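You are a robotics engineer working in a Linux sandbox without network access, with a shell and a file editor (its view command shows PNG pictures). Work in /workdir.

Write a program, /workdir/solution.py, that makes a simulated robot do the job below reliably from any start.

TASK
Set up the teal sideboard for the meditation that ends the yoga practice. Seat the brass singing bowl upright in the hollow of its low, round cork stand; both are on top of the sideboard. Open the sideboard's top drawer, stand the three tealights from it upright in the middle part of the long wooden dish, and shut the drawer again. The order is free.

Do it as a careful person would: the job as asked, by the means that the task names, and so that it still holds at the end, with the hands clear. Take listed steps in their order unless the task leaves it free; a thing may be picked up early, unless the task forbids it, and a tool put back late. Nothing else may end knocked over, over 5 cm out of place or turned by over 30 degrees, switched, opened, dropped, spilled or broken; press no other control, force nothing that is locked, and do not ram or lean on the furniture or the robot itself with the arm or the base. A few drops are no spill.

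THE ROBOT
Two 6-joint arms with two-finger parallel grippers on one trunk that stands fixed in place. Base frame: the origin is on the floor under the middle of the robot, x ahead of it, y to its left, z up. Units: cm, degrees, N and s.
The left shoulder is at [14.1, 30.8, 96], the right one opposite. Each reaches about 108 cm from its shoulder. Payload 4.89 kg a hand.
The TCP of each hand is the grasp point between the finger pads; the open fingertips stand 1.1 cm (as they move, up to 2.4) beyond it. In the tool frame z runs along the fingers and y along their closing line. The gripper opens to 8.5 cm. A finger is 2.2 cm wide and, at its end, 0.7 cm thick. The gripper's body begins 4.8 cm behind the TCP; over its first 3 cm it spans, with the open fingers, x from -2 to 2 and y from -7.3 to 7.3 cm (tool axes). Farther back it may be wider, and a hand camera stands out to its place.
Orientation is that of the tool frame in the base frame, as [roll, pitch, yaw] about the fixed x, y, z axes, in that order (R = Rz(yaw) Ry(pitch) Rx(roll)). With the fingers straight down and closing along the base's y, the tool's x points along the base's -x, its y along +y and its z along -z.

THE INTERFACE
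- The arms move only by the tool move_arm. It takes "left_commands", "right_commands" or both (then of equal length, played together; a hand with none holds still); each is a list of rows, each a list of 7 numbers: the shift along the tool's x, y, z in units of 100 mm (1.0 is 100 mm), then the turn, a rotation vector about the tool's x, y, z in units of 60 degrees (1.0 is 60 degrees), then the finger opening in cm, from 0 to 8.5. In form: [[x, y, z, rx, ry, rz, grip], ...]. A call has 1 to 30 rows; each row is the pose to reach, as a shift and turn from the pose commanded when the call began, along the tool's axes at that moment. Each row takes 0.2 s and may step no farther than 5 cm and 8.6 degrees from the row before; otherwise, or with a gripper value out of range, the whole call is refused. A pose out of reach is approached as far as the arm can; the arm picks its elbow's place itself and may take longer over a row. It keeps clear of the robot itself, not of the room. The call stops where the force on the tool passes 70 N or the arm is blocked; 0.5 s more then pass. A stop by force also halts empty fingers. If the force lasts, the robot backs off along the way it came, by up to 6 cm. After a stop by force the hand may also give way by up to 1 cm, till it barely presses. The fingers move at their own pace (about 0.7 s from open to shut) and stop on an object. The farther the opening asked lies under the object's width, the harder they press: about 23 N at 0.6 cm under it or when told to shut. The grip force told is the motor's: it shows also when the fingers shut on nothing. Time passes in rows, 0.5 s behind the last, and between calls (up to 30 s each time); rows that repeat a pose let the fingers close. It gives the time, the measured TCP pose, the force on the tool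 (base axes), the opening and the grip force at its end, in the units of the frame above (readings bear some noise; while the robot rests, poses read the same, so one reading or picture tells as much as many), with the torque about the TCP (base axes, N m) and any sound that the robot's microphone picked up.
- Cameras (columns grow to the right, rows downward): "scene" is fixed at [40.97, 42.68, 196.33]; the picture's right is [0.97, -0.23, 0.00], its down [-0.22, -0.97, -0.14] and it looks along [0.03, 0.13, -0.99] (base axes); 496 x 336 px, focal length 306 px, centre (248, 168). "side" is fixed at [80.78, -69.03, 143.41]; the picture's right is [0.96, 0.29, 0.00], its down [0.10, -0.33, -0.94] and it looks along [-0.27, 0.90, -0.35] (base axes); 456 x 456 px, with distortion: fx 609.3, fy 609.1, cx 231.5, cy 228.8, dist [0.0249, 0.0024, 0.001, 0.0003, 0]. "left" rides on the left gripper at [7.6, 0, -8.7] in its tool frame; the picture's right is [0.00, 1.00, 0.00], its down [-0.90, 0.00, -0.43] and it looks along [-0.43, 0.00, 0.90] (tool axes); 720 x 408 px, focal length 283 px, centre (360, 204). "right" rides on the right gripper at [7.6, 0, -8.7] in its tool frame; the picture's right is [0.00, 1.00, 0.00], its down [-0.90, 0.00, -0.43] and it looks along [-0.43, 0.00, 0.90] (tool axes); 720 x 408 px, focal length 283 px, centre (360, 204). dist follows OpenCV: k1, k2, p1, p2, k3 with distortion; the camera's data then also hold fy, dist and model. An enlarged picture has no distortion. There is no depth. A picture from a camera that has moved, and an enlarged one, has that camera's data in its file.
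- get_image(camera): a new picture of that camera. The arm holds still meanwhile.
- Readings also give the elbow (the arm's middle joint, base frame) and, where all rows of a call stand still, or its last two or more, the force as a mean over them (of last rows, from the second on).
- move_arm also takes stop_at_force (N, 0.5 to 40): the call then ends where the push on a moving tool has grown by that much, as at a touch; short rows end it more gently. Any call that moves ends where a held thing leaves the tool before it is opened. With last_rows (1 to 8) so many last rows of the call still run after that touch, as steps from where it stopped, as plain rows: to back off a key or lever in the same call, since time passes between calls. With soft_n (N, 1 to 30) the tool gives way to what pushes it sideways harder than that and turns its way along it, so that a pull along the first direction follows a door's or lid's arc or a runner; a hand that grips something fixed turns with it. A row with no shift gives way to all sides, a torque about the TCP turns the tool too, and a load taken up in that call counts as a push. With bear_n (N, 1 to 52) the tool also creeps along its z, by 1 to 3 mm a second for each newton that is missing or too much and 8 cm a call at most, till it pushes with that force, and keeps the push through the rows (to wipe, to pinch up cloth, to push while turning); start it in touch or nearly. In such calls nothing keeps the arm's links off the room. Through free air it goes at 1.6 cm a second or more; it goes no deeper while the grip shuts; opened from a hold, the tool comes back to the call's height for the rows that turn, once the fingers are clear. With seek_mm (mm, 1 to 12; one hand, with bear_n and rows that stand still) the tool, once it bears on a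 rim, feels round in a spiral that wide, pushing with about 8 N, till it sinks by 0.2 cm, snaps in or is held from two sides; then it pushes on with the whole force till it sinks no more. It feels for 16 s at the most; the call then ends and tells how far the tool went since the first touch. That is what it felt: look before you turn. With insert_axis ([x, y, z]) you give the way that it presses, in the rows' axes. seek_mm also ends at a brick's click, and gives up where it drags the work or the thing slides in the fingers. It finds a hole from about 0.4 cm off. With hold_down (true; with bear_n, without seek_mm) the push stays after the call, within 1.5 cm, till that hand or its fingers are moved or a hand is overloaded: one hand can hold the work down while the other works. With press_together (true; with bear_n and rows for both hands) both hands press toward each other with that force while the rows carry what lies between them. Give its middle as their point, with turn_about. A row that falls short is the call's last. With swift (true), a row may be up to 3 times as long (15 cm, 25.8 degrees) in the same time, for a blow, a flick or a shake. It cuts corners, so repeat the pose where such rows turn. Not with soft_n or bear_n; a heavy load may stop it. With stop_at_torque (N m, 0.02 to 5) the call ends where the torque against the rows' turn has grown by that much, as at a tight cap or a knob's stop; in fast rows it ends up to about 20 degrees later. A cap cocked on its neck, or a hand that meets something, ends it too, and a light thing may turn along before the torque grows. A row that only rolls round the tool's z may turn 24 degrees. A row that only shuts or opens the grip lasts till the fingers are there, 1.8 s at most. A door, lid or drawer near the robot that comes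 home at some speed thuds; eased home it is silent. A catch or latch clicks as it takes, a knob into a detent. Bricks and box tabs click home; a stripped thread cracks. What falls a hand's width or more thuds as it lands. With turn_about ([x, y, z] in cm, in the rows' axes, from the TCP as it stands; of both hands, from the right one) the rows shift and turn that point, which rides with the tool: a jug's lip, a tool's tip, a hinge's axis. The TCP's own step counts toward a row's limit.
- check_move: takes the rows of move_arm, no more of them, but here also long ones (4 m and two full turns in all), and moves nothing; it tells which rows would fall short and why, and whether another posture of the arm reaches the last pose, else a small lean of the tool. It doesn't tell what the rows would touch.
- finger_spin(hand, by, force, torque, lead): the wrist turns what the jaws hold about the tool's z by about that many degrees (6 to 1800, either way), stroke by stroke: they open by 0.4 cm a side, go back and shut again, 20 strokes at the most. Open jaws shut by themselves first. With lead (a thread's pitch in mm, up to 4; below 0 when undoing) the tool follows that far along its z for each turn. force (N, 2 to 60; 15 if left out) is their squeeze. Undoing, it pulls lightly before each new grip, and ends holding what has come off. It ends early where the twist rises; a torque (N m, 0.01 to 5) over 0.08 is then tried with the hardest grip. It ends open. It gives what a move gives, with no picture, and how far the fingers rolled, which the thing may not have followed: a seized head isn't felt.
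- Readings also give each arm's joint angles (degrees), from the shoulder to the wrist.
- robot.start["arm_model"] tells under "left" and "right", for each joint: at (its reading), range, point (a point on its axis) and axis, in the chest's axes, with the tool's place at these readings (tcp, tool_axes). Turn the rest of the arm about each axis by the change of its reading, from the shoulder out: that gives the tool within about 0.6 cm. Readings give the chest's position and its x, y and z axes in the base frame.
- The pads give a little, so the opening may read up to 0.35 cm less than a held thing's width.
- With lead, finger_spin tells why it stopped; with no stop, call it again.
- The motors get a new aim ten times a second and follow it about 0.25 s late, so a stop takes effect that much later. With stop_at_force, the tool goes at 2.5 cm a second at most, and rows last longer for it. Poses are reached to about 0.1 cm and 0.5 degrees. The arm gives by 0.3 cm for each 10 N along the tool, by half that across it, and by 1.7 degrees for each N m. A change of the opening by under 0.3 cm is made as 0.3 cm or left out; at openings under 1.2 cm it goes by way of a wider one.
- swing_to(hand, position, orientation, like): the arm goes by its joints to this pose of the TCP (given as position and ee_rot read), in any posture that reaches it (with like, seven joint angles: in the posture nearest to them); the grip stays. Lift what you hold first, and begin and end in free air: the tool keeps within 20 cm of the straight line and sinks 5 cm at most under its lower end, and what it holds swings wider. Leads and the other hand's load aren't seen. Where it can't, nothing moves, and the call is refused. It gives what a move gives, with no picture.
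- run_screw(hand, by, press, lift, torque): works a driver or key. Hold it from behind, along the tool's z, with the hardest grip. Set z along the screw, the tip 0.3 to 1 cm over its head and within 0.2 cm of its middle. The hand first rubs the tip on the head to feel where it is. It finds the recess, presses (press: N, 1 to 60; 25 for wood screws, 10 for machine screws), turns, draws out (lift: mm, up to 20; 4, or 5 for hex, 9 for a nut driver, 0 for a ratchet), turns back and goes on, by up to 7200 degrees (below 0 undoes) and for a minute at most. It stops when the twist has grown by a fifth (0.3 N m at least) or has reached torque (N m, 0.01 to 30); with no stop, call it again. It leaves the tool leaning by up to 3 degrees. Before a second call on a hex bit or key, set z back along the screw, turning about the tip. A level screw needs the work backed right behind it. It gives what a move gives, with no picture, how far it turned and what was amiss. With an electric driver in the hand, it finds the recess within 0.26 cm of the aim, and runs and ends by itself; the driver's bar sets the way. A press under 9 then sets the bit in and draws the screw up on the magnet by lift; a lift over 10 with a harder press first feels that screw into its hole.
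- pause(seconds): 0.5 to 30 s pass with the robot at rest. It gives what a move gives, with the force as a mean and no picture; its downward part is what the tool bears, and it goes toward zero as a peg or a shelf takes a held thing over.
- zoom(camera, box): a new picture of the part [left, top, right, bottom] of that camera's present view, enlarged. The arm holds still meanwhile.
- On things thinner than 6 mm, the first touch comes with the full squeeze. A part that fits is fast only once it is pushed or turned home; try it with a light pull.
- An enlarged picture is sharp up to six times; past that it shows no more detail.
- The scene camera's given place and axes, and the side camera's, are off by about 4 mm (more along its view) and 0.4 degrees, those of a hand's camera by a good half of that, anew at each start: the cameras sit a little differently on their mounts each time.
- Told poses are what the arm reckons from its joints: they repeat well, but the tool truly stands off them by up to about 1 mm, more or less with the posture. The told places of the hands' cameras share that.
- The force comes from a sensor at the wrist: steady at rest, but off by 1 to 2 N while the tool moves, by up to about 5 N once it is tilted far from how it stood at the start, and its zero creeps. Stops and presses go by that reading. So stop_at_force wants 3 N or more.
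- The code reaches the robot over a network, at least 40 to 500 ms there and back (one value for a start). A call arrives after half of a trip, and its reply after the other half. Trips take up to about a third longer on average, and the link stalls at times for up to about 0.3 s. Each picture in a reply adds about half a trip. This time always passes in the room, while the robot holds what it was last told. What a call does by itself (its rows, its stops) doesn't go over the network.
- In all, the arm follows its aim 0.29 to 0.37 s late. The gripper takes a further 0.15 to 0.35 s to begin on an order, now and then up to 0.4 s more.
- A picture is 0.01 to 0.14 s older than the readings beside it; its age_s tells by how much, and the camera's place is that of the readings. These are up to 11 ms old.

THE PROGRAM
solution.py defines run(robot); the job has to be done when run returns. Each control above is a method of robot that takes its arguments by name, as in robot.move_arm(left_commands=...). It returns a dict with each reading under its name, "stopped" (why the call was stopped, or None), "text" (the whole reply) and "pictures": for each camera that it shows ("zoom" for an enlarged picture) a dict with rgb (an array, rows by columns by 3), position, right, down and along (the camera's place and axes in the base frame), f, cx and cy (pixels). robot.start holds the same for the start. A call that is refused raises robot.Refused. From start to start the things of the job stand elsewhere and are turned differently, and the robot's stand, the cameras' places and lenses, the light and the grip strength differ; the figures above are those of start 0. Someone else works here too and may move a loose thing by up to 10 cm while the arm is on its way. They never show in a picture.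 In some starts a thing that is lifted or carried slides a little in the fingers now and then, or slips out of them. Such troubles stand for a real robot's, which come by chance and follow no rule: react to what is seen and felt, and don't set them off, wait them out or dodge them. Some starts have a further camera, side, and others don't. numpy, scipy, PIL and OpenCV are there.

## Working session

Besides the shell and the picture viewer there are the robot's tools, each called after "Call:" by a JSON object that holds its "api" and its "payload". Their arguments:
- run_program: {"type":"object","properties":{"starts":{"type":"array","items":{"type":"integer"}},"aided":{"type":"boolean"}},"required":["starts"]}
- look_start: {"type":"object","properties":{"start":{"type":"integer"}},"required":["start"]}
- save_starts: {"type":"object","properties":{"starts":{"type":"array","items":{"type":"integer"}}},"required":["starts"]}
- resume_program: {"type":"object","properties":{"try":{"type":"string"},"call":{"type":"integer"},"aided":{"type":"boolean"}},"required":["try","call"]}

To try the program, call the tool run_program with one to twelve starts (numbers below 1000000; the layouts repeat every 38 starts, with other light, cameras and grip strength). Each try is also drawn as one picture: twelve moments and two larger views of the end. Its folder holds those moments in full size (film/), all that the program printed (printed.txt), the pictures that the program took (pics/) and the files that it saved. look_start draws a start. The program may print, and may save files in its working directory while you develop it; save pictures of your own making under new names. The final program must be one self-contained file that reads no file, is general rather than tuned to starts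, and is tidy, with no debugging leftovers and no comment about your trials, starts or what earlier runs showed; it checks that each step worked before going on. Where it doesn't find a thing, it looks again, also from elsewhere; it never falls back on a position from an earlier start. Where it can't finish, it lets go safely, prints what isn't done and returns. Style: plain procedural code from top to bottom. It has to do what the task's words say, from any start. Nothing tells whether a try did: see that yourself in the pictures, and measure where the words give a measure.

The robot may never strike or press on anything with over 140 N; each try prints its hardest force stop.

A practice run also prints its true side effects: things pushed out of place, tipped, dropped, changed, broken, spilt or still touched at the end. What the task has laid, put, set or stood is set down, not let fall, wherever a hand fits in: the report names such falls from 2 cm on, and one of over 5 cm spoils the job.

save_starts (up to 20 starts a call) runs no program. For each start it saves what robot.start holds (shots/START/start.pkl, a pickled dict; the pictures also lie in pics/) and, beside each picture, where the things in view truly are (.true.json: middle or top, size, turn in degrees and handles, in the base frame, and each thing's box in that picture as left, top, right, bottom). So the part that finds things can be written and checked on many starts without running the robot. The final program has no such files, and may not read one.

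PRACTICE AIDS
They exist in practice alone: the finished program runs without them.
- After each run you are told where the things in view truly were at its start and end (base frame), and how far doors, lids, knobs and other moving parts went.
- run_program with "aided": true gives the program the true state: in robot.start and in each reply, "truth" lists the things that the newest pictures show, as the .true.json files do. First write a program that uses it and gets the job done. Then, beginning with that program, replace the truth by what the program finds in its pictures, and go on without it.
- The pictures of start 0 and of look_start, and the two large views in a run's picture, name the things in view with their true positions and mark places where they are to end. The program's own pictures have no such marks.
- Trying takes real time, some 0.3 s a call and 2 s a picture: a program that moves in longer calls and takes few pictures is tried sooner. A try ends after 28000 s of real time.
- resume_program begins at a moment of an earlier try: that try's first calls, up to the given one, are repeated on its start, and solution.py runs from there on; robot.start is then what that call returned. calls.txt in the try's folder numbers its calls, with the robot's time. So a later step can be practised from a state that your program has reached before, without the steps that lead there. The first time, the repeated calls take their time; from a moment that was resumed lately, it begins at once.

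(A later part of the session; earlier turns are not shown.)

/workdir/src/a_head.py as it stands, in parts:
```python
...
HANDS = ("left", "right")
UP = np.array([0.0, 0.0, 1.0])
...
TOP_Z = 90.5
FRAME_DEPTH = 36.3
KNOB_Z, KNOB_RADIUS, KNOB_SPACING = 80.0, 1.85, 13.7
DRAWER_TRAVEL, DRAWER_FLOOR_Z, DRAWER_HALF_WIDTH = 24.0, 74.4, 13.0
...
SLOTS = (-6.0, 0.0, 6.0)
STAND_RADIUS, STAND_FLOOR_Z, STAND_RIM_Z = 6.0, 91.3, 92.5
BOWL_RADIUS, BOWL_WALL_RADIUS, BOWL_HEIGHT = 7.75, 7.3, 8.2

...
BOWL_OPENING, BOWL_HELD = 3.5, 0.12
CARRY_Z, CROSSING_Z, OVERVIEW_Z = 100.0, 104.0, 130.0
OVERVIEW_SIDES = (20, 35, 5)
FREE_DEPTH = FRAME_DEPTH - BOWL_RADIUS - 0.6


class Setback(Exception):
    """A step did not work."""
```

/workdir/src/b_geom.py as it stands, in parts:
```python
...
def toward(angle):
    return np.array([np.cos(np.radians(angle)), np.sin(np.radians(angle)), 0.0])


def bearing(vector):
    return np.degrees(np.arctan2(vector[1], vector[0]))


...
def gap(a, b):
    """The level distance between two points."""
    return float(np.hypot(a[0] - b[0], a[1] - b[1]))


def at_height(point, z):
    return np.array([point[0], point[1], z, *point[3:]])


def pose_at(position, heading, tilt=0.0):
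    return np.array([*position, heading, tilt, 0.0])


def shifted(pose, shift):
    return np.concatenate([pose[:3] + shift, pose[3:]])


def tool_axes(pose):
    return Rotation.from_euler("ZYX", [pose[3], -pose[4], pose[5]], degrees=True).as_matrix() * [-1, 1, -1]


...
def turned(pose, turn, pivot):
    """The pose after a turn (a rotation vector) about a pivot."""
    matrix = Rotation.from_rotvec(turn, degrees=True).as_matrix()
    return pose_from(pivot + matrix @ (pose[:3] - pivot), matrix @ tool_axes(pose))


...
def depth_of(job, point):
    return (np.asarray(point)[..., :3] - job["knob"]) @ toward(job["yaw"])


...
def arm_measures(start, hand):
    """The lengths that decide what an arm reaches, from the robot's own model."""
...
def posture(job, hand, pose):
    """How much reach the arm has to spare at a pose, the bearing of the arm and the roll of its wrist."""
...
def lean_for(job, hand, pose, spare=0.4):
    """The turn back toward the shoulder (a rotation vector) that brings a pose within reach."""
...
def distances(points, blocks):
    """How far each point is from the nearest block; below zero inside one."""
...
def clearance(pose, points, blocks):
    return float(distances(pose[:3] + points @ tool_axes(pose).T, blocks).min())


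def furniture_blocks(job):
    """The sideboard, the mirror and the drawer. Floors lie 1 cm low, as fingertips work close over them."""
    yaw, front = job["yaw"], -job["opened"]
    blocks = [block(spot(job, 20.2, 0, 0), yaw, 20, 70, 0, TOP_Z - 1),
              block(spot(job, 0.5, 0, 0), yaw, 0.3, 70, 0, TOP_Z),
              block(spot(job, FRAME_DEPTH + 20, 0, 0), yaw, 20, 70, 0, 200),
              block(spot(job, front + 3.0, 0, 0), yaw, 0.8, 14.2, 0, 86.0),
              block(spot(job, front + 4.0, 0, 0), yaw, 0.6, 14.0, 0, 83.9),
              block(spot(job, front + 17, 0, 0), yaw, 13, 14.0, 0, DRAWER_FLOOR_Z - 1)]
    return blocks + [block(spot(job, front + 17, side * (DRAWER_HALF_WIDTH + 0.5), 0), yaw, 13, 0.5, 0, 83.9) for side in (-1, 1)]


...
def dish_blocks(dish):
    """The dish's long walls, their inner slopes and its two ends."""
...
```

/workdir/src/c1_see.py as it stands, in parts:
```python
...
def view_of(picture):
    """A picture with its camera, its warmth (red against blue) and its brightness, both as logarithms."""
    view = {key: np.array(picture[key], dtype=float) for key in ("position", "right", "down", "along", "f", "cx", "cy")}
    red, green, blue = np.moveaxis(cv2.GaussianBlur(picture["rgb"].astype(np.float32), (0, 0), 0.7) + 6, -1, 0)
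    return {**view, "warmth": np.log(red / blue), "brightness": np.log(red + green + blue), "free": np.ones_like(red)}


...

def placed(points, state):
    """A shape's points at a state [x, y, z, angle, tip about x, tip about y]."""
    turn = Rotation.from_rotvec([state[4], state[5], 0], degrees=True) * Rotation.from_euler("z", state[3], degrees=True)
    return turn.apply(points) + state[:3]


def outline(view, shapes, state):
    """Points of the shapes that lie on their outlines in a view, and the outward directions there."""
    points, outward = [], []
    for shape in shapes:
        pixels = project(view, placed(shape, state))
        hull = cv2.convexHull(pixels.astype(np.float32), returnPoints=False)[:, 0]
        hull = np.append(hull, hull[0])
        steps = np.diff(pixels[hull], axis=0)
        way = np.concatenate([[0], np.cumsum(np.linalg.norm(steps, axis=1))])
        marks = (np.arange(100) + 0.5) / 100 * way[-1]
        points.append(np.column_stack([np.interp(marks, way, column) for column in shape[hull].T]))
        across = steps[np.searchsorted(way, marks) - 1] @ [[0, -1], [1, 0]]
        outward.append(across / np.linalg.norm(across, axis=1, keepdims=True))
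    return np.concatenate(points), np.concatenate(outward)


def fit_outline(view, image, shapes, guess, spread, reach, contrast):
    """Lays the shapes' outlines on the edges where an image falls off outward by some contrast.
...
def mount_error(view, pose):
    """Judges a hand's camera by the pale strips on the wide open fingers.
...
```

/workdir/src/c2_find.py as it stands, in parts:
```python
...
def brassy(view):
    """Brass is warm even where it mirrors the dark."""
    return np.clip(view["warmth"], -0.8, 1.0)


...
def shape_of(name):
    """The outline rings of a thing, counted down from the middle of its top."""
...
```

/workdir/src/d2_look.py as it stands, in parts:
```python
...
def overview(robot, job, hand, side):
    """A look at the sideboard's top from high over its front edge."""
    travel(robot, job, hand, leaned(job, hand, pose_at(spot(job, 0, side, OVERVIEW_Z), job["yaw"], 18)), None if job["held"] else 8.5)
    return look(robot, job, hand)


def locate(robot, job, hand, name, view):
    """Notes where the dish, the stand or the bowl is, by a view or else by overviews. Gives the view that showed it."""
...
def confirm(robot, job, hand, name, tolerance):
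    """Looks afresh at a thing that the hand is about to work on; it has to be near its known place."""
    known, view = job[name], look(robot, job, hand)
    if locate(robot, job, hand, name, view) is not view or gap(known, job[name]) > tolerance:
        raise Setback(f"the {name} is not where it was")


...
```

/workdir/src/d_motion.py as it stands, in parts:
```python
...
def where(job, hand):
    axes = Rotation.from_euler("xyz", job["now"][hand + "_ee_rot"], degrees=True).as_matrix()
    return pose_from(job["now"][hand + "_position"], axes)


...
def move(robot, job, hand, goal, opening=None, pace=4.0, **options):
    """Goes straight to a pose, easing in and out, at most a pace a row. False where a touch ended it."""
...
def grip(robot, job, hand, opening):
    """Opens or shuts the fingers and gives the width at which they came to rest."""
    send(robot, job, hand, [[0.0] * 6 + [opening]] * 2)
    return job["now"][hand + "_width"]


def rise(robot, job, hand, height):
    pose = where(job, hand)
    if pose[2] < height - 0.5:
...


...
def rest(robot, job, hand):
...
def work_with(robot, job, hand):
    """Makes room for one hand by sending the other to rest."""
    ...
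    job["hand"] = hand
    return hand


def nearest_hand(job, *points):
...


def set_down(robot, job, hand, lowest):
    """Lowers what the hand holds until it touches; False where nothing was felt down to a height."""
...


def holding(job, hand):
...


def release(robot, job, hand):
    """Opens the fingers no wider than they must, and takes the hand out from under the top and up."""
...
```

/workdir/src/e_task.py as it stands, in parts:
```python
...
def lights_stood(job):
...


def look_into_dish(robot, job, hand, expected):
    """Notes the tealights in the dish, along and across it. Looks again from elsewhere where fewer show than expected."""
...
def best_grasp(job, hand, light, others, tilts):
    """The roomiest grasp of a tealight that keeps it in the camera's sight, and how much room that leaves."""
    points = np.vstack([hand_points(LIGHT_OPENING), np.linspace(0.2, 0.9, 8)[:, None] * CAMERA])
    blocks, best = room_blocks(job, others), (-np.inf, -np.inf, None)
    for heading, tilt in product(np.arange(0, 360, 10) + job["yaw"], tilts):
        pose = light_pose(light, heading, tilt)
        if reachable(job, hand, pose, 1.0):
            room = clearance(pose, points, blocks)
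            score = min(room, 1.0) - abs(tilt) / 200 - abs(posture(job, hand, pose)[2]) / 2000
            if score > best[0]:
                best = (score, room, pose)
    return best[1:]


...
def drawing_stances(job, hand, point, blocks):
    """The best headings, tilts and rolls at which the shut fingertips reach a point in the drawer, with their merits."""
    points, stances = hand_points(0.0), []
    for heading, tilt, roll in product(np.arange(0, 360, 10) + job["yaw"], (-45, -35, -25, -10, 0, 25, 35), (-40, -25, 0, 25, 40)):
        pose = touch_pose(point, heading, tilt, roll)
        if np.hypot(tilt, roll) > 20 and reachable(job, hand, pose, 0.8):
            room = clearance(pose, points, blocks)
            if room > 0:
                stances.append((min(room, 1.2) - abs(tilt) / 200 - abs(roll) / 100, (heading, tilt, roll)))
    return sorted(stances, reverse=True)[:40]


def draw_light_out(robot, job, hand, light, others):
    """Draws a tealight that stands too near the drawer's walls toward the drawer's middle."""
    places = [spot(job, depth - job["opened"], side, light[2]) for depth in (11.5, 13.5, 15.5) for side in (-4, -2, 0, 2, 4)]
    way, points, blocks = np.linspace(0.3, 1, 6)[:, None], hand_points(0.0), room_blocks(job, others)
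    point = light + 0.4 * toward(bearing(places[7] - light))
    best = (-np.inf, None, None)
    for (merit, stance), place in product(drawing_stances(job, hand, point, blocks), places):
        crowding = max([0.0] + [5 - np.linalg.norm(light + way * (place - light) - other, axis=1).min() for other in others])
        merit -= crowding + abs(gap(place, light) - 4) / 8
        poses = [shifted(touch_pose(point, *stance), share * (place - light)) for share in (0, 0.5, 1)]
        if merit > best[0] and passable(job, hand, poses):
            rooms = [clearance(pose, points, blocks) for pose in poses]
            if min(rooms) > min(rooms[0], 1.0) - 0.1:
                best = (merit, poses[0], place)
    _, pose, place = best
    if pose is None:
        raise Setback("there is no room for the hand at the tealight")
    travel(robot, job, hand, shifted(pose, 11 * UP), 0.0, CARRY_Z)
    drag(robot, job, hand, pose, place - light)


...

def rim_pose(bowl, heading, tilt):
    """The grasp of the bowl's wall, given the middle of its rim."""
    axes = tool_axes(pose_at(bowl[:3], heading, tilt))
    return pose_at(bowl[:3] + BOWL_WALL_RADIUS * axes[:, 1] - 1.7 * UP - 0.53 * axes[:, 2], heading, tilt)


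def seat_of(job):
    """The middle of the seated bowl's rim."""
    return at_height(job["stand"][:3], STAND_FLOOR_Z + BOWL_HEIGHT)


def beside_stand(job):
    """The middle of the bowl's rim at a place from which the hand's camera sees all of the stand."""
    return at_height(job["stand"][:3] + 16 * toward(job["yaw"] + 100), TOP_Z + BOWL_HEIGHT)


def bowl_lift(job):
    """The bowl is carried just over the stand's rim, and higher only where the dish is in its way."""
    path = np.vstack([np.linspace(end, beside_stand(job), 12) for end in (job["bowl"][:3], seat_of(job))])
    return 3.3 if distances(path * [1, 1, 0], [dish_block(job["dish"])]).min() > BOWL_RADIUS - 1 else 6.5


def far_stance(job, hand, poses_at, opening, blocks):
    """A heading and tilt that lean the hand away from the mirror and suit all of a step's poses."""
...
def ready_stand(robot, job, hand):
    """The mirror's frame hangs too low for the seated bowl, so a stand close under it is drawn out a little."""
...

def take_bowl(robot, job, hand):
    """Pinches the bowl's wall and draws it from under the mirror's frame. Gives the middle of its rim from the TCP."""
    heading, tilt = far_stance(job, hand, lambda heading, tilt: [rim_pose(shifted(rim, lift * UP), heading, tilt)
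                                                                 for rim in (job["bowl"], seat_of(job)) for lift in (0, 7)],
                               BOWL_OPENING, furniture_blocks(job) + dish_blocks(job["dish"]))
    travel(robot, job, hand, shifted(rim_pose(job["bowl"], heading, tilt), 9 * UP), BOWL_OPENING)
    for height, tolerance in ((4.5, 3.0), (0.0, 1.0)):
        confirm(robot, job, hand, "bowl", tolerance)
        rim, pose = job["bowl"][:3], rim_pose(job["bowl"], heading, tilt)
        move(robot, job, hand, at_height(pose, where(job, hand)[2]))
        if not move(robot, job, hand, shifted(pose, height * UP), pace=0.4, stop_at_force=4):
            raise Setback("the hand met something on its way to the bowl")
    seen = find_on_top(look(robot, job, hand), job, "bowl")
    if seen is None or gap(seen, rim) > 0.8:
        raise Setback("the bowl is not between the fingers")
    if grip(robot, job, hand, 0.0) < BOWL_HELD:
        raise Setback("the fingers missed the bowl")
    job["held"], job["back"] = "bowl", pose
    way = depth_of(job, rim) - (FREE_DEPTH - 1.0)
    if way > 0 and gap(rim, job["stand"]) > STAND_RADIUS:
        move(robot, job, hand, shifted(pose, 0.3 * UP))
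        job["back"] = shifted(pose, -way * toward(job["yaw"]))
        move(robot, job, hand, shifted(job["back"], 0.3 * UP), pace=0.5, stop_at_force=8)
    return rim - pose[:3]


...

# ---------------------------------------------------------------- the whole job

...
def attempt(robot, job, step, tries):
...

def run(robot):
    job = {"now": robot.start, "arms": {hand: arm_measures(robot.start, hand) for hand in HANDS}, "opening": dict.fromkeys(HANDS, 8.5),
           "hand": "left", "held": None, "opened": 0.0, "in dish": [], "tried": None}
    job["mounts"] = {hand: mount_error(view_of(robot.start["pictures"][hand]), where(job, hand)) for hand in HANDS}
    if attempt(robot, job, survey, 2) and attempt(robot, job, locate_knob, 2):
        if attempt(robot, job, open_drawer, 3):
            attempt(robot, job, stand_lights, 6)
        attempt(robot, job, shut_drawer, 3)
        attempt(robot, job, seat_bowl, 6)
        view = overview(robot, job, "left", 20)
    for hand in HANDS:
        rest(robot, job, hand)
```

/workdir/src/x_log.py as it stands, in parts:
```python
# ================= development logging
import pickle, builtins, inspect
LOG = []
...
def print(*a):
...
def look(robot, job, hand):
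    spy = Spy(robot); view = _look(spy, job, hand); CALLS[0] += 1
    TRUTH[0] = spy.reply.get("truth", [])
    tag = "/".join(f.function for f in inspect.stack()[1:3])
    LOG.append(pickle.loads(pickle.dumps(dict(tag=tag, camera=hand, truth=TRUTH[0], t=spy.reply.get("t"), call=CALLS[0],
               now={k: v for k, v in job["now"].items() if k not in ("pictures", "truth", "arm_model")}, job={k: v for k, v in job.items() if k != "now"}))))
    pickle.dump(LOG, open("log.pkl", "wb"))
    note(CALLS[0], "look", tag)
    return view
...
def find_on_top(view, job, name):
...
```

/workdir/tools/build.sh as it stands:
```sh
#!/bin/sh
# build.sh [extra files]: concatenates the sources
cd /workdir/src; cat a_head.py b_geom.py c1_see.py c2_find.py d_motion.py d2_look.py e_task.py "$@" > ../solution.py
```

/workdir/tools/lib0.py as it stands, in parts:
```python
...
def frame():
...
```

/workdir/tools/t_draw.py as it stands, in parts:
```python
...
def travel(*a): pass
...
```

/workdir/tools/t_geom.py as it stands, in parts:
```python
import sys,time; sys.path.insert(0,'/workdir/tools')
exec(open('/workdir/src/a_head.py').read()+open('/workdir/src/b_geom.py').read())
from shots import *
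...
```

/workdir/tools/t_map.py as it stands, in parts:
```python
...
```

```bash
cd /workdir; python3 - <<'E'
s=open('src/b_geom.py').read()
s=s.replace('''def furniture_blocks(job):''','''def arm_clearance(job, hand, pose, points, blocks):
    """The clearance of the hand and of the wrist's housings behind it."""
    arm, along = job["arms"][hand], tool_axes(pose)[:, 2]
    link = np.cross(along, toward(posture(job, hand, pose)[1] + 90))
    housings = pose[:3] - arm["tool"] * along + np.outer((2, -4, -arm["wrist"]), link / np.linalg.norm(link))
    return min(clearance(pose, points, blocks), distances(housings, blocks).min() - 5.5)


def furniture_blocks(job):''')
open('src/b_geom.py','w').write(s)
s=open('src/e_task.py').read()
s=s.replace("(-45, -35, -25, -10, 0, 25, 35)","(-45, -35, -25, -10, 0, 25, 35, 45)")
s=s.replace("""            room = clearance(pose, points, blocks)
            if room > 0:""","""            room = arm_clearance(job, hand, pose, points, blocks)
            if room > 0:""")
s=s.replace("rooms = [clearance(pose, points, blocks) for pose in poses]","rooms = [arm_clearance(job, hand, pose, points, blocks) for pose in poses]")
s=s.replace("for depth in (11.5, 13.5, 15.5) for side in (-4, -2, 0, 2, 4)]","for depth in (11, 13, 15, 17) for side in (-6, -3, 0, 3, 6)]")
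s=s.replace("bearing(places[7] - light)","bearing(np.mean(places, axis=0) - light)")
open('src/e_task.py','w').write(s)
E
python3 tools/t_draw.py | cut -c1-110
```

```text
{'left': {'base': array([ 6.  , 41.99, 96.01]), 'offset': np.float64(-13.40278486745256), 'span': np.float64(8
(0, 6.6, -11) [ 20. -35. -25.] 0.14 [4.4 5. ] [10.7 10.4 10.1  8.1] [97. 96. 96. 97.] [ 7.5 13.2  9.5  5.9] 2
(0, 7, -10) [ 20. -35. -25.] 0.55 [4. 4.] [10.3 10.7 10.3  7.8] [97. 96. 96. 97.] [ 7.5 13.2  9.5  5.9] 2
(0, 6.6, -7) [ 30. -35.   0.] 0.35 [4.4 1. ] [ 9.3 16.4 11.5  6.7] [ 98. 101. 101.  97.] [ 8.  13.9 11.   6. ]
(0, 6.6, 0) [ 30. -35.   0.] 0.46 [4.4 0. ] [ 9.3 17.2 12.9  6.4] [ 98. 102. 102.  97.] [ 8.  14.4 11.8  5.7] 
(0, 10, -11) [170.   0.  40.] 1.06 [1. 5.] [12.9  7.6 11.1 11. ] [97. 93. 93. 99.] [12.   8.5 12.5  9.8] 2
(0, 19, -11) [ 10.   0. -40.] 0.67 [-2.  5.] [10.4  7.7  7.9 10.1] [97. 92. 92. 99.] [12.1  6.7 11.4 10.8] 2
(0, 7, 10) [350. -25.  25.] 0.49 [ 4. -4.] [12.6 18.8 15.2  8.5] [ 99. 104. 104.  96.] [ 9.9 18.  13.9  6. ] 2
(0, 22, 0) there is no room for the hand at the tealight 4
(7, 6.6, -11) [ 20. -35. -25.] 0.14 [4.4 5. ] [10.7 16.9 16.7  5.9] [ 97. 102. 102.  94.] [ 7.5 16.8 13.7  3.3
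(7, 7, -10) [ 10. -25. -25.] 0.49 [4. 4.] [12.6 17.6 18.7  7.9] [ 99. 103. 103.  96.] [ 9.9 18.8 15.7  5.9] 2
(7, 6.6, -7) [ 30. -35.   0.] 0.35 [4.4 1. ] [ 9.3 18.7 16.4  5.2] [ 98. 104. 104.  96.] [ 8.  16.  14.4  5.7]
(7, 6.6, 0) [330. -35.   0.] 0.46 [4.4 0. ] [ 9.3 18.6 17.4  5.6] [ 98. 103. 103.  96.] [ 8.  15.7 14.9  6.5] 
(7, 10, -11) [170.   0.  40.] 1.06 [1. 5.] [12.9 15.1 16.3  8.2] [ 97. 101. 101.  95.] [12.  15.6 16.1  7.5] 2
(7, 19, -11) [130. -45.   0.] 0.69 [-2.  5.] [10.2  7.8  6.9 13.5] [96. 93. 93. 97.] [ 9.8  9.6  7.9 12. ] 2
(7, 7, 10) [340. -35.  25.] 0.55 [ 4. -4.] [10.3 13.9 15.6  5.9] [ 97. 100. 100.  95.] [ 7.5 15.8 15.7  4.4] 2
(7, 22, 0) there is no room for the hand at the tealight 4
(2, 6.6, -11) [ 20. -35. -25.] 0.14 [4.4 5. ] [10.7 17.1 16.2  5.9] [ 97. 103. 103.  94.] [ 7.5 16.8 13.5  3.2
(2, 7, -10) [ 10. -25. -25.] 0.49 [4. 4.] [12.6 17.8 18.2  8. ] [ 99. 104. 104.  96.] [ 9.9 18.9 15.4  5.9] 2
(2, 6.6, -7) [ 30. -35.   0.] 0.35 [4.4 1. ] [ 9.3 18.6 16.   5.2] [ 98. 104. 104.  96.] [ 8.  16.  14.2  5.8]
(2, 6.6, 0) [330. -35.   0.] 0.46 [4.4 0. ] [ 9.3 18.4 16.5  5.7] [ 98. 103. 103.  96.] [ 8.  15.6 14.2  6.4] 
(2, 10, -11) [170.   0.  40.] 1.06 [1. 5.] [12.9 15.3 16.8  8.3] [ 97. 101. 101.  95.] [12.  15.8 15.8  7.5] 1
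(2, 19, -11) [130. -45.   0.] 0.69 [-2.  5.] [10.2  8.2  7.3 13.3] [96. 93. 93. 97.] [ 9.8  9.8  8.2 11.8] 2
(2, 7, 10) [340. -35.  25.] 0.55 [ 4. -4.] [10.3 13.4 15.7  6.1] [97. 99. 99. 95.] [ 7.5 15.3 14.6  4.7] 2
(2, 22, 0) there is no room for the hand at the tealight 5
```

```bash
cd /workdir; python3 - <<'E'
s=open('src/e_task.py').read()
s=s.replace("return sorted(stances, reverse=True)[:40]","return sorted(stances, reverse=True)")
old=s[s.index("def rim_pose"):s.index("def seat_of")]
s=s.replace(old,'''def rim_pose(bowl, heading, tilt):
    """The grasp of the bowl's wall, given the state of its rim."""
    axes = tool_axes(pose_at(bowl[:3], heading, tilt))
    return pose_at(placed(BOWL_WALL_RADIUS * axes[:, 1] - 1.7 * UP, bowl) - 0.53 * axes[:, 2], heading, tilt)


''')
s=s.replace('''    """The middle of the seated bowl's rim."""
    return at_height(job["stand"][:3], STAND_FLOOR_Z + BOWL_HEIGHT)''','''    """The state of the seated bowl's rim."""
    return np.array([*job["stand"][:2], SEAT_Z + BOWL_HEIGHT, 0, 0, 0])''')
s=s.replace('''    """The middle of the bowl's rim at a place from which the hand's camera sees all of the stand."""
    return at_height(job["stand"][:3] + 16 * toward(job["yaw"] + 100), TOP_Z + BOWL_HEIGHT)''','''    """The state of the bowl's rim at a place from which the hand's camera sees all of the stand."""
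    return at_height(shifted(seat_of(job), 16 * toward(job["yaw"] + 100)), TOP_Z + BOWL_HEIGHT)''')
s=s.replace('''np.linspace(end, beside_stand(job), 12) for end in (job["bowl"][:3], seat_of(job))])''','''np.linspace(end, beside_stand(job), 12)[:, :3] for end in (job["bowl"], seat_of(job))])''')
old=s[s.index("def take_bowl"):s.index("# ---------------------------------------------------------------- the whole job")]
new='''def bowl_tilt(job):
    return np.hypot(*job["bowl"][4:])


def take_bowl(robot, job, hand):
    """Pinches the bowl's wall and draws it from under the mirror's frame. Gives the way from the TCP to the middle of its rim."""
    job["bowl"][4:] = 0
    heading, tilt = far_stance(job, hand, lambda heading, tilt: [rim_pose(shifted(rim, lift * UP), heading, tilt)
                                                                 for rim in (job["bowl"], seat_of(job)) for lift in (0, 7)],
                               BOWL_OPENING, furniture_blocks(job) + dish_blocks(job["dish"]))
    travel(robot, job, hand, shifted(rim_pose(job["bowl"], heading, tilt), 9 * UP), BOWL_OPENING)
    for height, tolerance in ((4.5, 3.0), (0.0, 1.0)):
        confirm(robot, job, hand, "bowl", tolerance)
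        job["bowl"][4:] *= bowl_tilt(job) > UPRIGHT
        rim, pose = job["bowl"], rim_pose(job["bowl"], heading, tilt)
        move(robot, job, hand, at_height(pose, where(job, hand)[2]))
        if not move(robot, job, hand, shifted(pose, height * UP), pace=0.4, stop_at_force=4):
            raise Setback("the hand met something on its way to the bowl")
    seen = find_on_top(look(robot, job, hand), job, "bowl")
    if seen is None or gap(seen, rim) > 0.8:
        raise Setback("the bowl is not between the fingers")
    if grip(robot, job, hand, 0.0) < BOWL_HELD:
        raise Setback("the fingers missed the bowl")
    job["held"], job["back"] = "bowl", pose
    way = depth_of(job, rim) - (FREE_DEPTH - 1.0)
    if way > 0 and gap(rim, job["stand"]) > STAND_RADIUS:
        move(robot, job, hand, shifted(pose, 0.3 * UP))
        job["back"] = shifted(pose, -way * toward(job["yaw"]))
        move(robot, job, hand, shifted(job["back"], 0.3 * UP), pace=0.5, stop_at_force=8)
    return rotation_of(rim).inv().apply(rim[:3] - pose[:3])


def carry_bowl(robot, job, hand, goal):
    if not move(robot, job, hand, goal, pace=0.8, stop_at_force=12):
        raise Setback("the bowl met something on its way" if holding(job, hand) else "the bowl has left the fingers")


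def bowl_in_hand(view, job, pose, to_rim):
    """The bowl sags about the pinch. Gives the state of its rim, and the turn that would set it upright."""
    shape = shape_of("bowl") + to_rim
    guesses = [np.array([*pose[:3], 0, *tips]) for tips in ((0, 0), job["bowl"][4:])]
    fits = [fit_outline(view, brassy(view), [shape], guess, [0.1, 0.1, 0.3, 6, 3, 3], 25, 0.12) for guess in guesses]
    pinch, _, share = max(fits, key=lambda fit: fit[2])
    pinch = pinch if share > 0.5 else guesses[0]
    return np.array([*placed(to_rim, pinch), 0, *pinch[4:]]), -rotation_of(pinch).as_rotvec(degrees=True)


def lower_into_stand(robot, job, hand, goal):
    """Lowers the bowl until the stand bears its weight; the hollow centres the two on each other."""
    if not move(robot, job, hand, shifted(goal, 2.0 * UP), pace=0.3, stop_at_force=5):
        raise Setback("the bowl does not come down in the stand")
    hanging = job["now"][hand + "_ft_force"][2]
    set_down(robot, job, hand, goal[2] - 0.8)
    while job["now"][hand + "_ft_force"][2] < hanging + BOWL_WEIGHT + 1.5:
        pose = where(job, hand)
        if pose[2] < goal[2] - 2.0 or not holding(job, hand):
            raise Setback("the stand does not take the bowl's weight")
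        move(robot, job, hand, shifted(pose, -0.25 * UP))


def seat_bowl(robot, job):
    hand = work_with(robot, job, nearest_hand(job, job["bowl"], job["stand"]))
    view = overview(robot, job, hand, OVERVIEW_SIDES[0])
    for name in ("dish", "bowl"):
        locate(robot, job, hand, name, view)
    if gap(job["bowl"], job["stand"]) > BOWL_RADIUS + STAND_RADIUS - 3:
        ready_stand(robot, job, hand)
    to_rim = take_bowl(robot, job, hand)
    aside, lift = shifted(job["back"] * [0, 0, 0, 1, 1, 1], beside_stand(job)[:3] - to_rim), bowl_lift(job)
    carry_bowl(robot, job, hand, at_height(where(job, hand), aside[2] + lift))
    carry_bowl(robot, job, hand, shifted(aside, lift * UP))
    job["back"], view = aside, look(robot, job, hand)
    job["bowl"], turn = bowl_in_hand(view, job, where(job, hand), to_rim)
    stand = find_on_top(view, job, "stand")
    if stand is None:
        raise Setback("the stand is not where it was")
    if gap(stand, job["stand"]) > 0.6:
        job["stand"] = stand
    if depth_of(job, job["stand"]) > FREE_DEPTH + 0.45:
        raise Setback("the stand is too close to the mirror's frame")
    seat = seat_of(job)[:3]
    goal = shifted(turned(where(job, hand), turn, job["bowl"][:3]), seat - job["bowl"][:3])
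    goal = turned(goal, lean_for(job, hand, shifted(goal, 2 * UP), 0.2), seat)
    carry_bowl(robot, job, hand, shifted(goal, (lift - 0.7) * UP - 1.5 * toward(job["yaw"])))
    lower_into_stand(robot, job, hand, goal)
    release(robot, job, hand)
    rise(robot, job, hand, goal[2] + 9)
    job["bowl"] = seat_of(job)
    confirm(robot, job, hand, "bowl", 1.5)
    if abs(job["bowl"][2] - seat[2]) > 0.5 or bowl_tilt(job) > UPRIGHT:
        raise Setback("the bowl does not sit upright in the hollow")
    job["seated"] = True


'''
s=s.replace(old,new)
old=s[s.index("def run(robot)"):]
new='''def inspect(robot, job):
    """A last look over the top, to see that the tealights and the bowl are still where they were put."""
    hand = work_with(robot, job, nearest_hand(job, job["dish"], job["stand"]))
    locate(robot, job, hand, "bowl", overview(robot, job, hand, OVERVIEW_SIDES[0]))
    job["seated"] = job["seated"] and gap(job["bowl"], job["stand"]) < 2.5
    look_into_dish(robot, job, hand, 3)


def retire(robot, job):
    for hand in (job["hand"], *HANDS):
        rest(robot, job, hand)


def left_undone(job):
    parts = {f"{lights_stood(job)} of the 3 tealights stand in the dish's middle part": lights_stood(job) >= 3,
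             "the top drawer is not shut": job["opened"] <= 0.5,
             "the singing bowl is not seated in its stand": job["seated"]}
    return [words for words, done in parts.items() if not done]


def run(robot):
    job = {"now": robot.start, "arms": {hand: arm_measures(robot.start, hand) for hand in HANDS}, "opening": dict.fromkeys(HANDS, 8.5),
           "hand": "left", "held": None, "opened": 0.0, "in dish": [], "tried": None, "seated": False}
    job["mounts"] = {hand: mount_error(view_of(robot.start["pictures"][hand]), where(job, hand)) for hand in HANDS}
    found = attempt(robot, job, survey, 2) and attempt(robot, job, locate_knob, 2)
    for _ in range(2):
        if found and left_undone(job):
            if lights_stood(job) < 3 and attempt(robot, job, open_drawer, 3):
                attempt(robot, job, stand_lights, 6)
            if job["opened"] > 0.5:
                attempt(robot, job, shut_drawer, 3)
            if not job["seated"]:
                attempt(robot, job, seat_bowl, 5)
            attempt(robot, job, inspect, 2)
    attempt(robot, job, retire, 2)
    for words in left_undone(job):
        print(f"Not done: {words}.")
'''
s=s.replace(old,new)
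open('src/e_task.py','w').write(s)
s=open('src/a_head.py').read()
s=s.replace("KNOB_Z, KNOB_RADIUS, KNOB_SPACING = 80.0, 1.85, 13.7","KNOB_Z, KNOB_RADIUS = 80.0, 1.85")
s=s.replace("STAND_RADIUS, STAND_FLOOR_Z, STAND_RIM_Z = 6.0, 91.3, 92.5","STAND_RADIUS, SEAT_Z, STAND_RIM_Z = 6.0, 91.45, 92.5")
s=s.replace("BOWL_RADIUS, BOWL_WALL_RADIUS, BOWL_HEIGHT = 7.75, 7.3, 8.2","BOWL_RADIUS, BOWL_WALL_RADIUS, BOWL_HEIGHT, BOWL_WEIGHT = 7.75, 7.3, 8.2, 6.5")
s=s.replace("OVERVIEW_SIDES = (20, 35, 5)\n","OVERVIEW_SIDES = (20, 35, 5)\nUPRIGHT = 7.0\n")
open('src/a_head.py','w').write(s)
s=open('src/c1_see.py').read()
old=s[s.index("def placed"):s.index("def outline")]
s=s.replace(old,'''def rotation_of(state):
    return Rotation.from_rotvec([state[4], state[5], 0], degrees=True) * Rotation.from_euler("z", state[3], degrees=True)


def placed(points, state):
    """A shape's points at a state [x, y, z, angle, tip about x, tip about y]."""
    return rotation_of(state).apply(points) + state[:3]


''')
open('src/c1_see.py','w').write(s)
E
grep -n STAND_FLOOR_Z src/*.py; sed -i 's/^import pickle, builtins, inspect$/import pickle, builtins, inspect as _inspect/; s/in inspect.stack/in _inspect.stack/' src/x_log.py; grep -n "inspect" src/x_log.py; python3 tools/t_draw.py | grep "22, 0" | cut -c1-110
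```

```text
3:import pickle, builtins, inspect as _inspect
31:    tag = "/".join(f.function for f in _inspect.stack()[1:3])
(0, 22, 0) [240. -25.  25.] 0.53 [-5. -0.] [13.2  9.6 11.6 15.8] [ 99.  96.  96. 100.] [12.6 11.2 10.9 14. ] 8
(7, 22, 0) [240. -10.  40.] 0.64 [-5. -0.] [11.   6.7  5.6 14.6] [97. 92. 92. 99.] [10.8 10.4  6.1 13.3] 7
(2, 22, 0) [240. -10.  40.] 0.64 [-5. -0.] [11.   6.8  5.9 14.6] [97. 92. 92. 99.] [10.8 10.5  6.1 13.2] 7
```

```bash
cd /workdir; tools/build.sh x_log.py; python3 -c "import ast;ast.parse(open('solution.py').read())"; python3 -m pyflakes solution.py 2>/dev/null | head
```

```text
(no output)
```

Call:
{"api": "run_program", "payload": {"starts": [0,1,2,3], "aided": true}}

```text
start 0: the program ran to its end; ended at 804 s after 336 calls; force stops 0; side effects: none; picture: runs/024_start0/film.png
truly, at the start (base frame, cm): singing bowl middle [44.5, 81.3, 94.7], turned -45.0 degrees; bowl ring top [67.7, 75.8, 91.3], turned 18.0 degrees; top drawer of the sideboard middle [69.3, 48.2, 78.3], slid to 0.0 (shut 0.0, open 24.0); long dish top [62.0, 55.7, 91.3], turned -45.0 degrees; long wooden dish middle [62.0, 55.7, 93.0], turned -45.0 degrees
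truly, at the end (base frame, cm): singing bowl middle [45.0, 81.1, 94.7], turned -41.0 degrees; bowl ring top [64.5, 72.7, 91.3], turned 20.0 degrees; top drawer of the sideboard middle [69.3, 48.2, 78.3], slid to 0.0 (shut 0.0, open 24.0); tealight middle [66.1, 51.6, 92.1], turned -84.0 degrees; long dish top [62.0, 55.7, 91.3], turned -45.0 degrees; tealight middle [57.6, 59.9, 92.1], turned 56.0 degrees; tealight middle [61.9, 55.6, 92.1], turned 91.0 degrees; long wooden dish middle [62.0, 55.7, 93.0], turned -45.0 degrees
truly, parts that move: top drawer of the sideboard slides from 0 (shut) to 240 (open) mm: 0 at the start, 0 to 240 on the way, 0 at the end; second drawer of the sideboard slides from 0 (shut) to 240 (open) mm: 0 at the start, 0 to 0 on the way, 0 at the end; middle drawer of the sideboard slides from 0 (shut) to 240 (open) mm: 0 at the start, 0 to 0 on the way, 0 at the end; left glass door of the sideboard turns from 0 (shut) to 105 (open) degrees: 0 at the start, 0 to 0 on the way, 0 at the end; right glass door of the sideboard turns from 0 (shut) to 105 (open) degrees: 0 at the start, 0 to 0 on the way, 0 at the end
Setback: the hand met something on its way to the bowl.
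Setback: the hand met something on its way to the bowl.
Setback: the hand met something on its way to the bowl.
Setback: the hand met something on its way to the bowl.
Setback: the hand met something on its way to the bowl.
Setback: the hand met something on its way to the bowl.
Setback: the hand met something on its way to the bowl.
Setback: the hand met something on its way to the bowl.
Setback: the hand met something on its way to the bowl.
Setback: the hand met something on its way to the bowl.
Not done: the singing bowl is not seated in its stand.

start 1: the program ran to its end; ended at 407 s after 157 calls; force stops 0; side effects: none; picture: runs/024_start1/film.png
truly, at the start (base frame, cm): singing bowl middle [79.0, 26.0, 94.7], turned -90.0 degrees; bowl ring top [88.8, 8.2, 91.3], turned 111.0 degrees; top drawer of the sideboard middle [73.1, -15.0, 78.3], slid to 0.0 (shut 0.0, open 24.0); long dish top [73.2, -4.5, 91.3], turned -90.0 degrees; lace runner middle [64.8, -17.3, 90.5], its own corners [[60.4, 36.9, 90.6], [59.9, -71.0, 90.6], [68.4, -71.5, 90.6], [68.8, 36.5, 90.6]], 100% lying open; long wooden dish middle [73.2, -4.5, 93.0], turned -90.0 degrees
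truly, at the end (base frame, cm): singing bowl middle [86.9, 8.2, 95.6], turned -91.0 degrees; bowl ring top [86.9, 8.2, 91.3], turned 111.0 degrees; top drawer of the sideboard middle [73.1, -15.0, 78.3], slid to -0.0 (shut 0.0, open 24.0); tealight middle [73.1, -10.7, 92.1], turned 30.0 degrees; long dish top [73.2, -4.5, 91.3], turned -90.0 degrees; tealight middle [73.1, 1.4, 92.1], turned 16.0 degrees; tealight middle [73.2, -4.8, 92.1], turned 42.0 degrees; white conch shell middle [72.7, -60.3, 96.8], turned -145.0 degrees; carved stopper middle [85.0, 75.0, 102.1], turned -90.0 degrees; ink flower tile middle [76.6, 44.5, 98.7], turned -122.0 degrees; round white shell middle [72.0, -39.8, 99.9], turned -165.0 degrees; cork lid middle [87.5, 46.0, 126.6], turned -90.0 degrees
truly, parts that move: top drawer of the sideboard slides from 0 (shut) to 240 (open) mm: 0 at the start, 0 to 240 on the way, -0 at the end; second drawer of the sideboard slides from 0 (shut) to 240 (open) mm: 0 at the start, 0 to 0 on the way, 0 at the end; middle drawer of the sideboard slides from 0 (shut) to 240 (open) mm: 0 at the start, 0 to 0 on the way, 0 at the end; left glass door of the sideboard turns from 0 (shut) to 105 (open) degrees: 0 at the start, 0 to 0 on the way, 0 at the end; right glass door of the sideboard turns from 0 (shut) to 105 (open) degrees: 0 at the start, 0 to 0 on the way, 0 at the end

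start 2: the program ran to its end; ended at 379 s after 157 calls; force stops 0; side effects: none; picture: runs/024_start2/film.png
truly, at the start (base frame, cm): singing bowl middle [88.0, 32.3, 94.7], turned -2.0 degrees; bowl ring top [96.3, 12.1, 91.3], turned -115.0 degrees; top drawer of the sideboard middle [78.1, -10.0, 78.3], slid to 0.0 (shut 0.0, open 24.0); long dish top [78.2, 0.5, 91.3], turned -90.0 degrees; round white shell middle [77.0, -34.8, 99.9], turned -165.0 degrees; lace runner middle [69.8, -12.3, 90.5], its own corners [[65.4, 41.9, 90.6], [64.9, -66.0, 90.6], [73.4, -66.5, 90.6], [73.8, 41.5, 90.6]], 100% lying open; candle glass middle [81.2, -24.2, 98.0], turned -90.0 degrees; pale blue candle middle [81.2, -24.2, 96.6], turned -90.0 degrees; small wooden plinth middle [77.5, -34.2, 93.6], turned -100.0 degrees; long wooden dish middle [78.2, 0.5, 93.0], turned -90.0 degrees
truly, at the end (base frame, cm): singing bowl middle [91.6, 12.2, 95.7], turned -2.0 degrees; bowl ring top [91.7, 12.1, 91.3], turned -116.0 degrees; top drawer of the sideboard middle [78.1, -10.0, 78.3], slid to -0.0 (shut 0.0, open 24.0); tealight middle [78.1, 6.4, 92.1], turned 125.0 degrees; long dish top [78.2, 0.5, 91.3], turned -90.0 degrees; tealight middle [78.1, -5.5, 92.1], turned 29.0 degrees; tealight middle [78.2, 0.6, 92.1], turned 132.0 degrees; white conch shell middle [77.7, -55.3, 96.8], turned -145.0 degrees; ink flower tile middle [81.6, 49.5, 98.7], turned -122.0 degrees
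truly, parts that move: top drawer of the sideboard slides from 0 (shut) to 240 (open) mm: 0 at the start, 0 to 240 on the way, -0 at the end; second drawer of the sideboard slides from 0 (shut) to 240 (open) mm: 0 at the start, 0 to 0 on the way, 0 at the end; middle drawer of the sideboard slides from 0 (shut) to 240 (open) mm: 0 at the start, 0 to 0 on the way, 0 at the end; left glass door of the sideboard turns from 0 (shut) to 105 (open) degrees: 0 at the start, 0 to 0 on the way, 0 at the end; right glass door of the sideboard turns from 0 (shut) to 105 (open) degrees: 0 at the start, 0 to 0 on the way, 0 at the end

start 3: the program ran to its end; ended at 461 s after 198 calls; force stops 0; side effects: none; picture: runs/024_start3/film.png
truly, at the start (base frame, cm): singing bowl middle [92.4, 30.1, 94.7], turned -11.0 degrees; bowl ring top [94.1, 9.4, 91.3], turned 61.0 degrees; top drawer of the sideboard middle [78.1, -10.0, 78.3], slid to 0.0 (shut 0.0, open 24.0); long dish top [78.2, 0.5, 91.3], turned -90.0 degrees; lace runner middle [69.8, -12.3, 90.5], its own corners [[65.4, 42.0, 90.6], [64.9, -66.0, 90.6], [73.4, -66.5, 90.6], [73.8, 41.5, 90.6]], 100% lying open; round white shell middle [77.0, -34.8, 99.9], turned -165.0 degrees; long wooden dish middle [78.2, 0.5, 93.0], turned -90.0 degrees
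truly, at the end (base frame, cm): singing bowl middle [92.3, 9.4, 95.7], turned -11.0 degrees; bowl ring top [92.4, 9.4, 91.3], turned 60.0 degrees; top drawer of the sideboard middle [78.1, -10.0, 78.3], slid to -0.0 (shut 0.0, open 24.0); tealight middle [78.2, 6.7, 92.1], turned 26.0 degrees; long dish top [78.2, 0.5, 91.3], turned -90.0 degrees; tealight middle [78.2, 0.9, 92.1], turned -112.0 degrees; tealight middle [78.2, -5.4, 92.1], turned -9.0 degrees; white conch shell middle [77.7, -55.3, 96.8], turned -145.0 degrees; ink flower tile middle [81.6, 49.5, 98.7], turned -122.0 degrees
truly, parts that move: top drawer of the sideboard slides from 0 (shut) to 240 (open) mm: 0 at the start, 0 to 240 on the way, -0 at the end; second drawer of the sideboard slides from 0 (shut) to 240 (open) mm: 0 at the start, 0 to 0 on the way, 0 at the end; middle drawer of the sideboard slides from 0 (shut) to 240 (open) mm: 0 at the start, 0 to 0 on the way, 0 at the end; left glass door of the sideboard turns from 0 (shut) to 105 (open) degrees: 0 at the start, 0 to 0 on the way, 0 at the end; right glass door of the sideboard turns from 0 (shut) to 105 (open) degrees: 0 at the start, 0 to 0 on the way, 0 at the end
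Setback: the drawer stands 21.3 cm open.
Setback: the bowl is not where it was.
```

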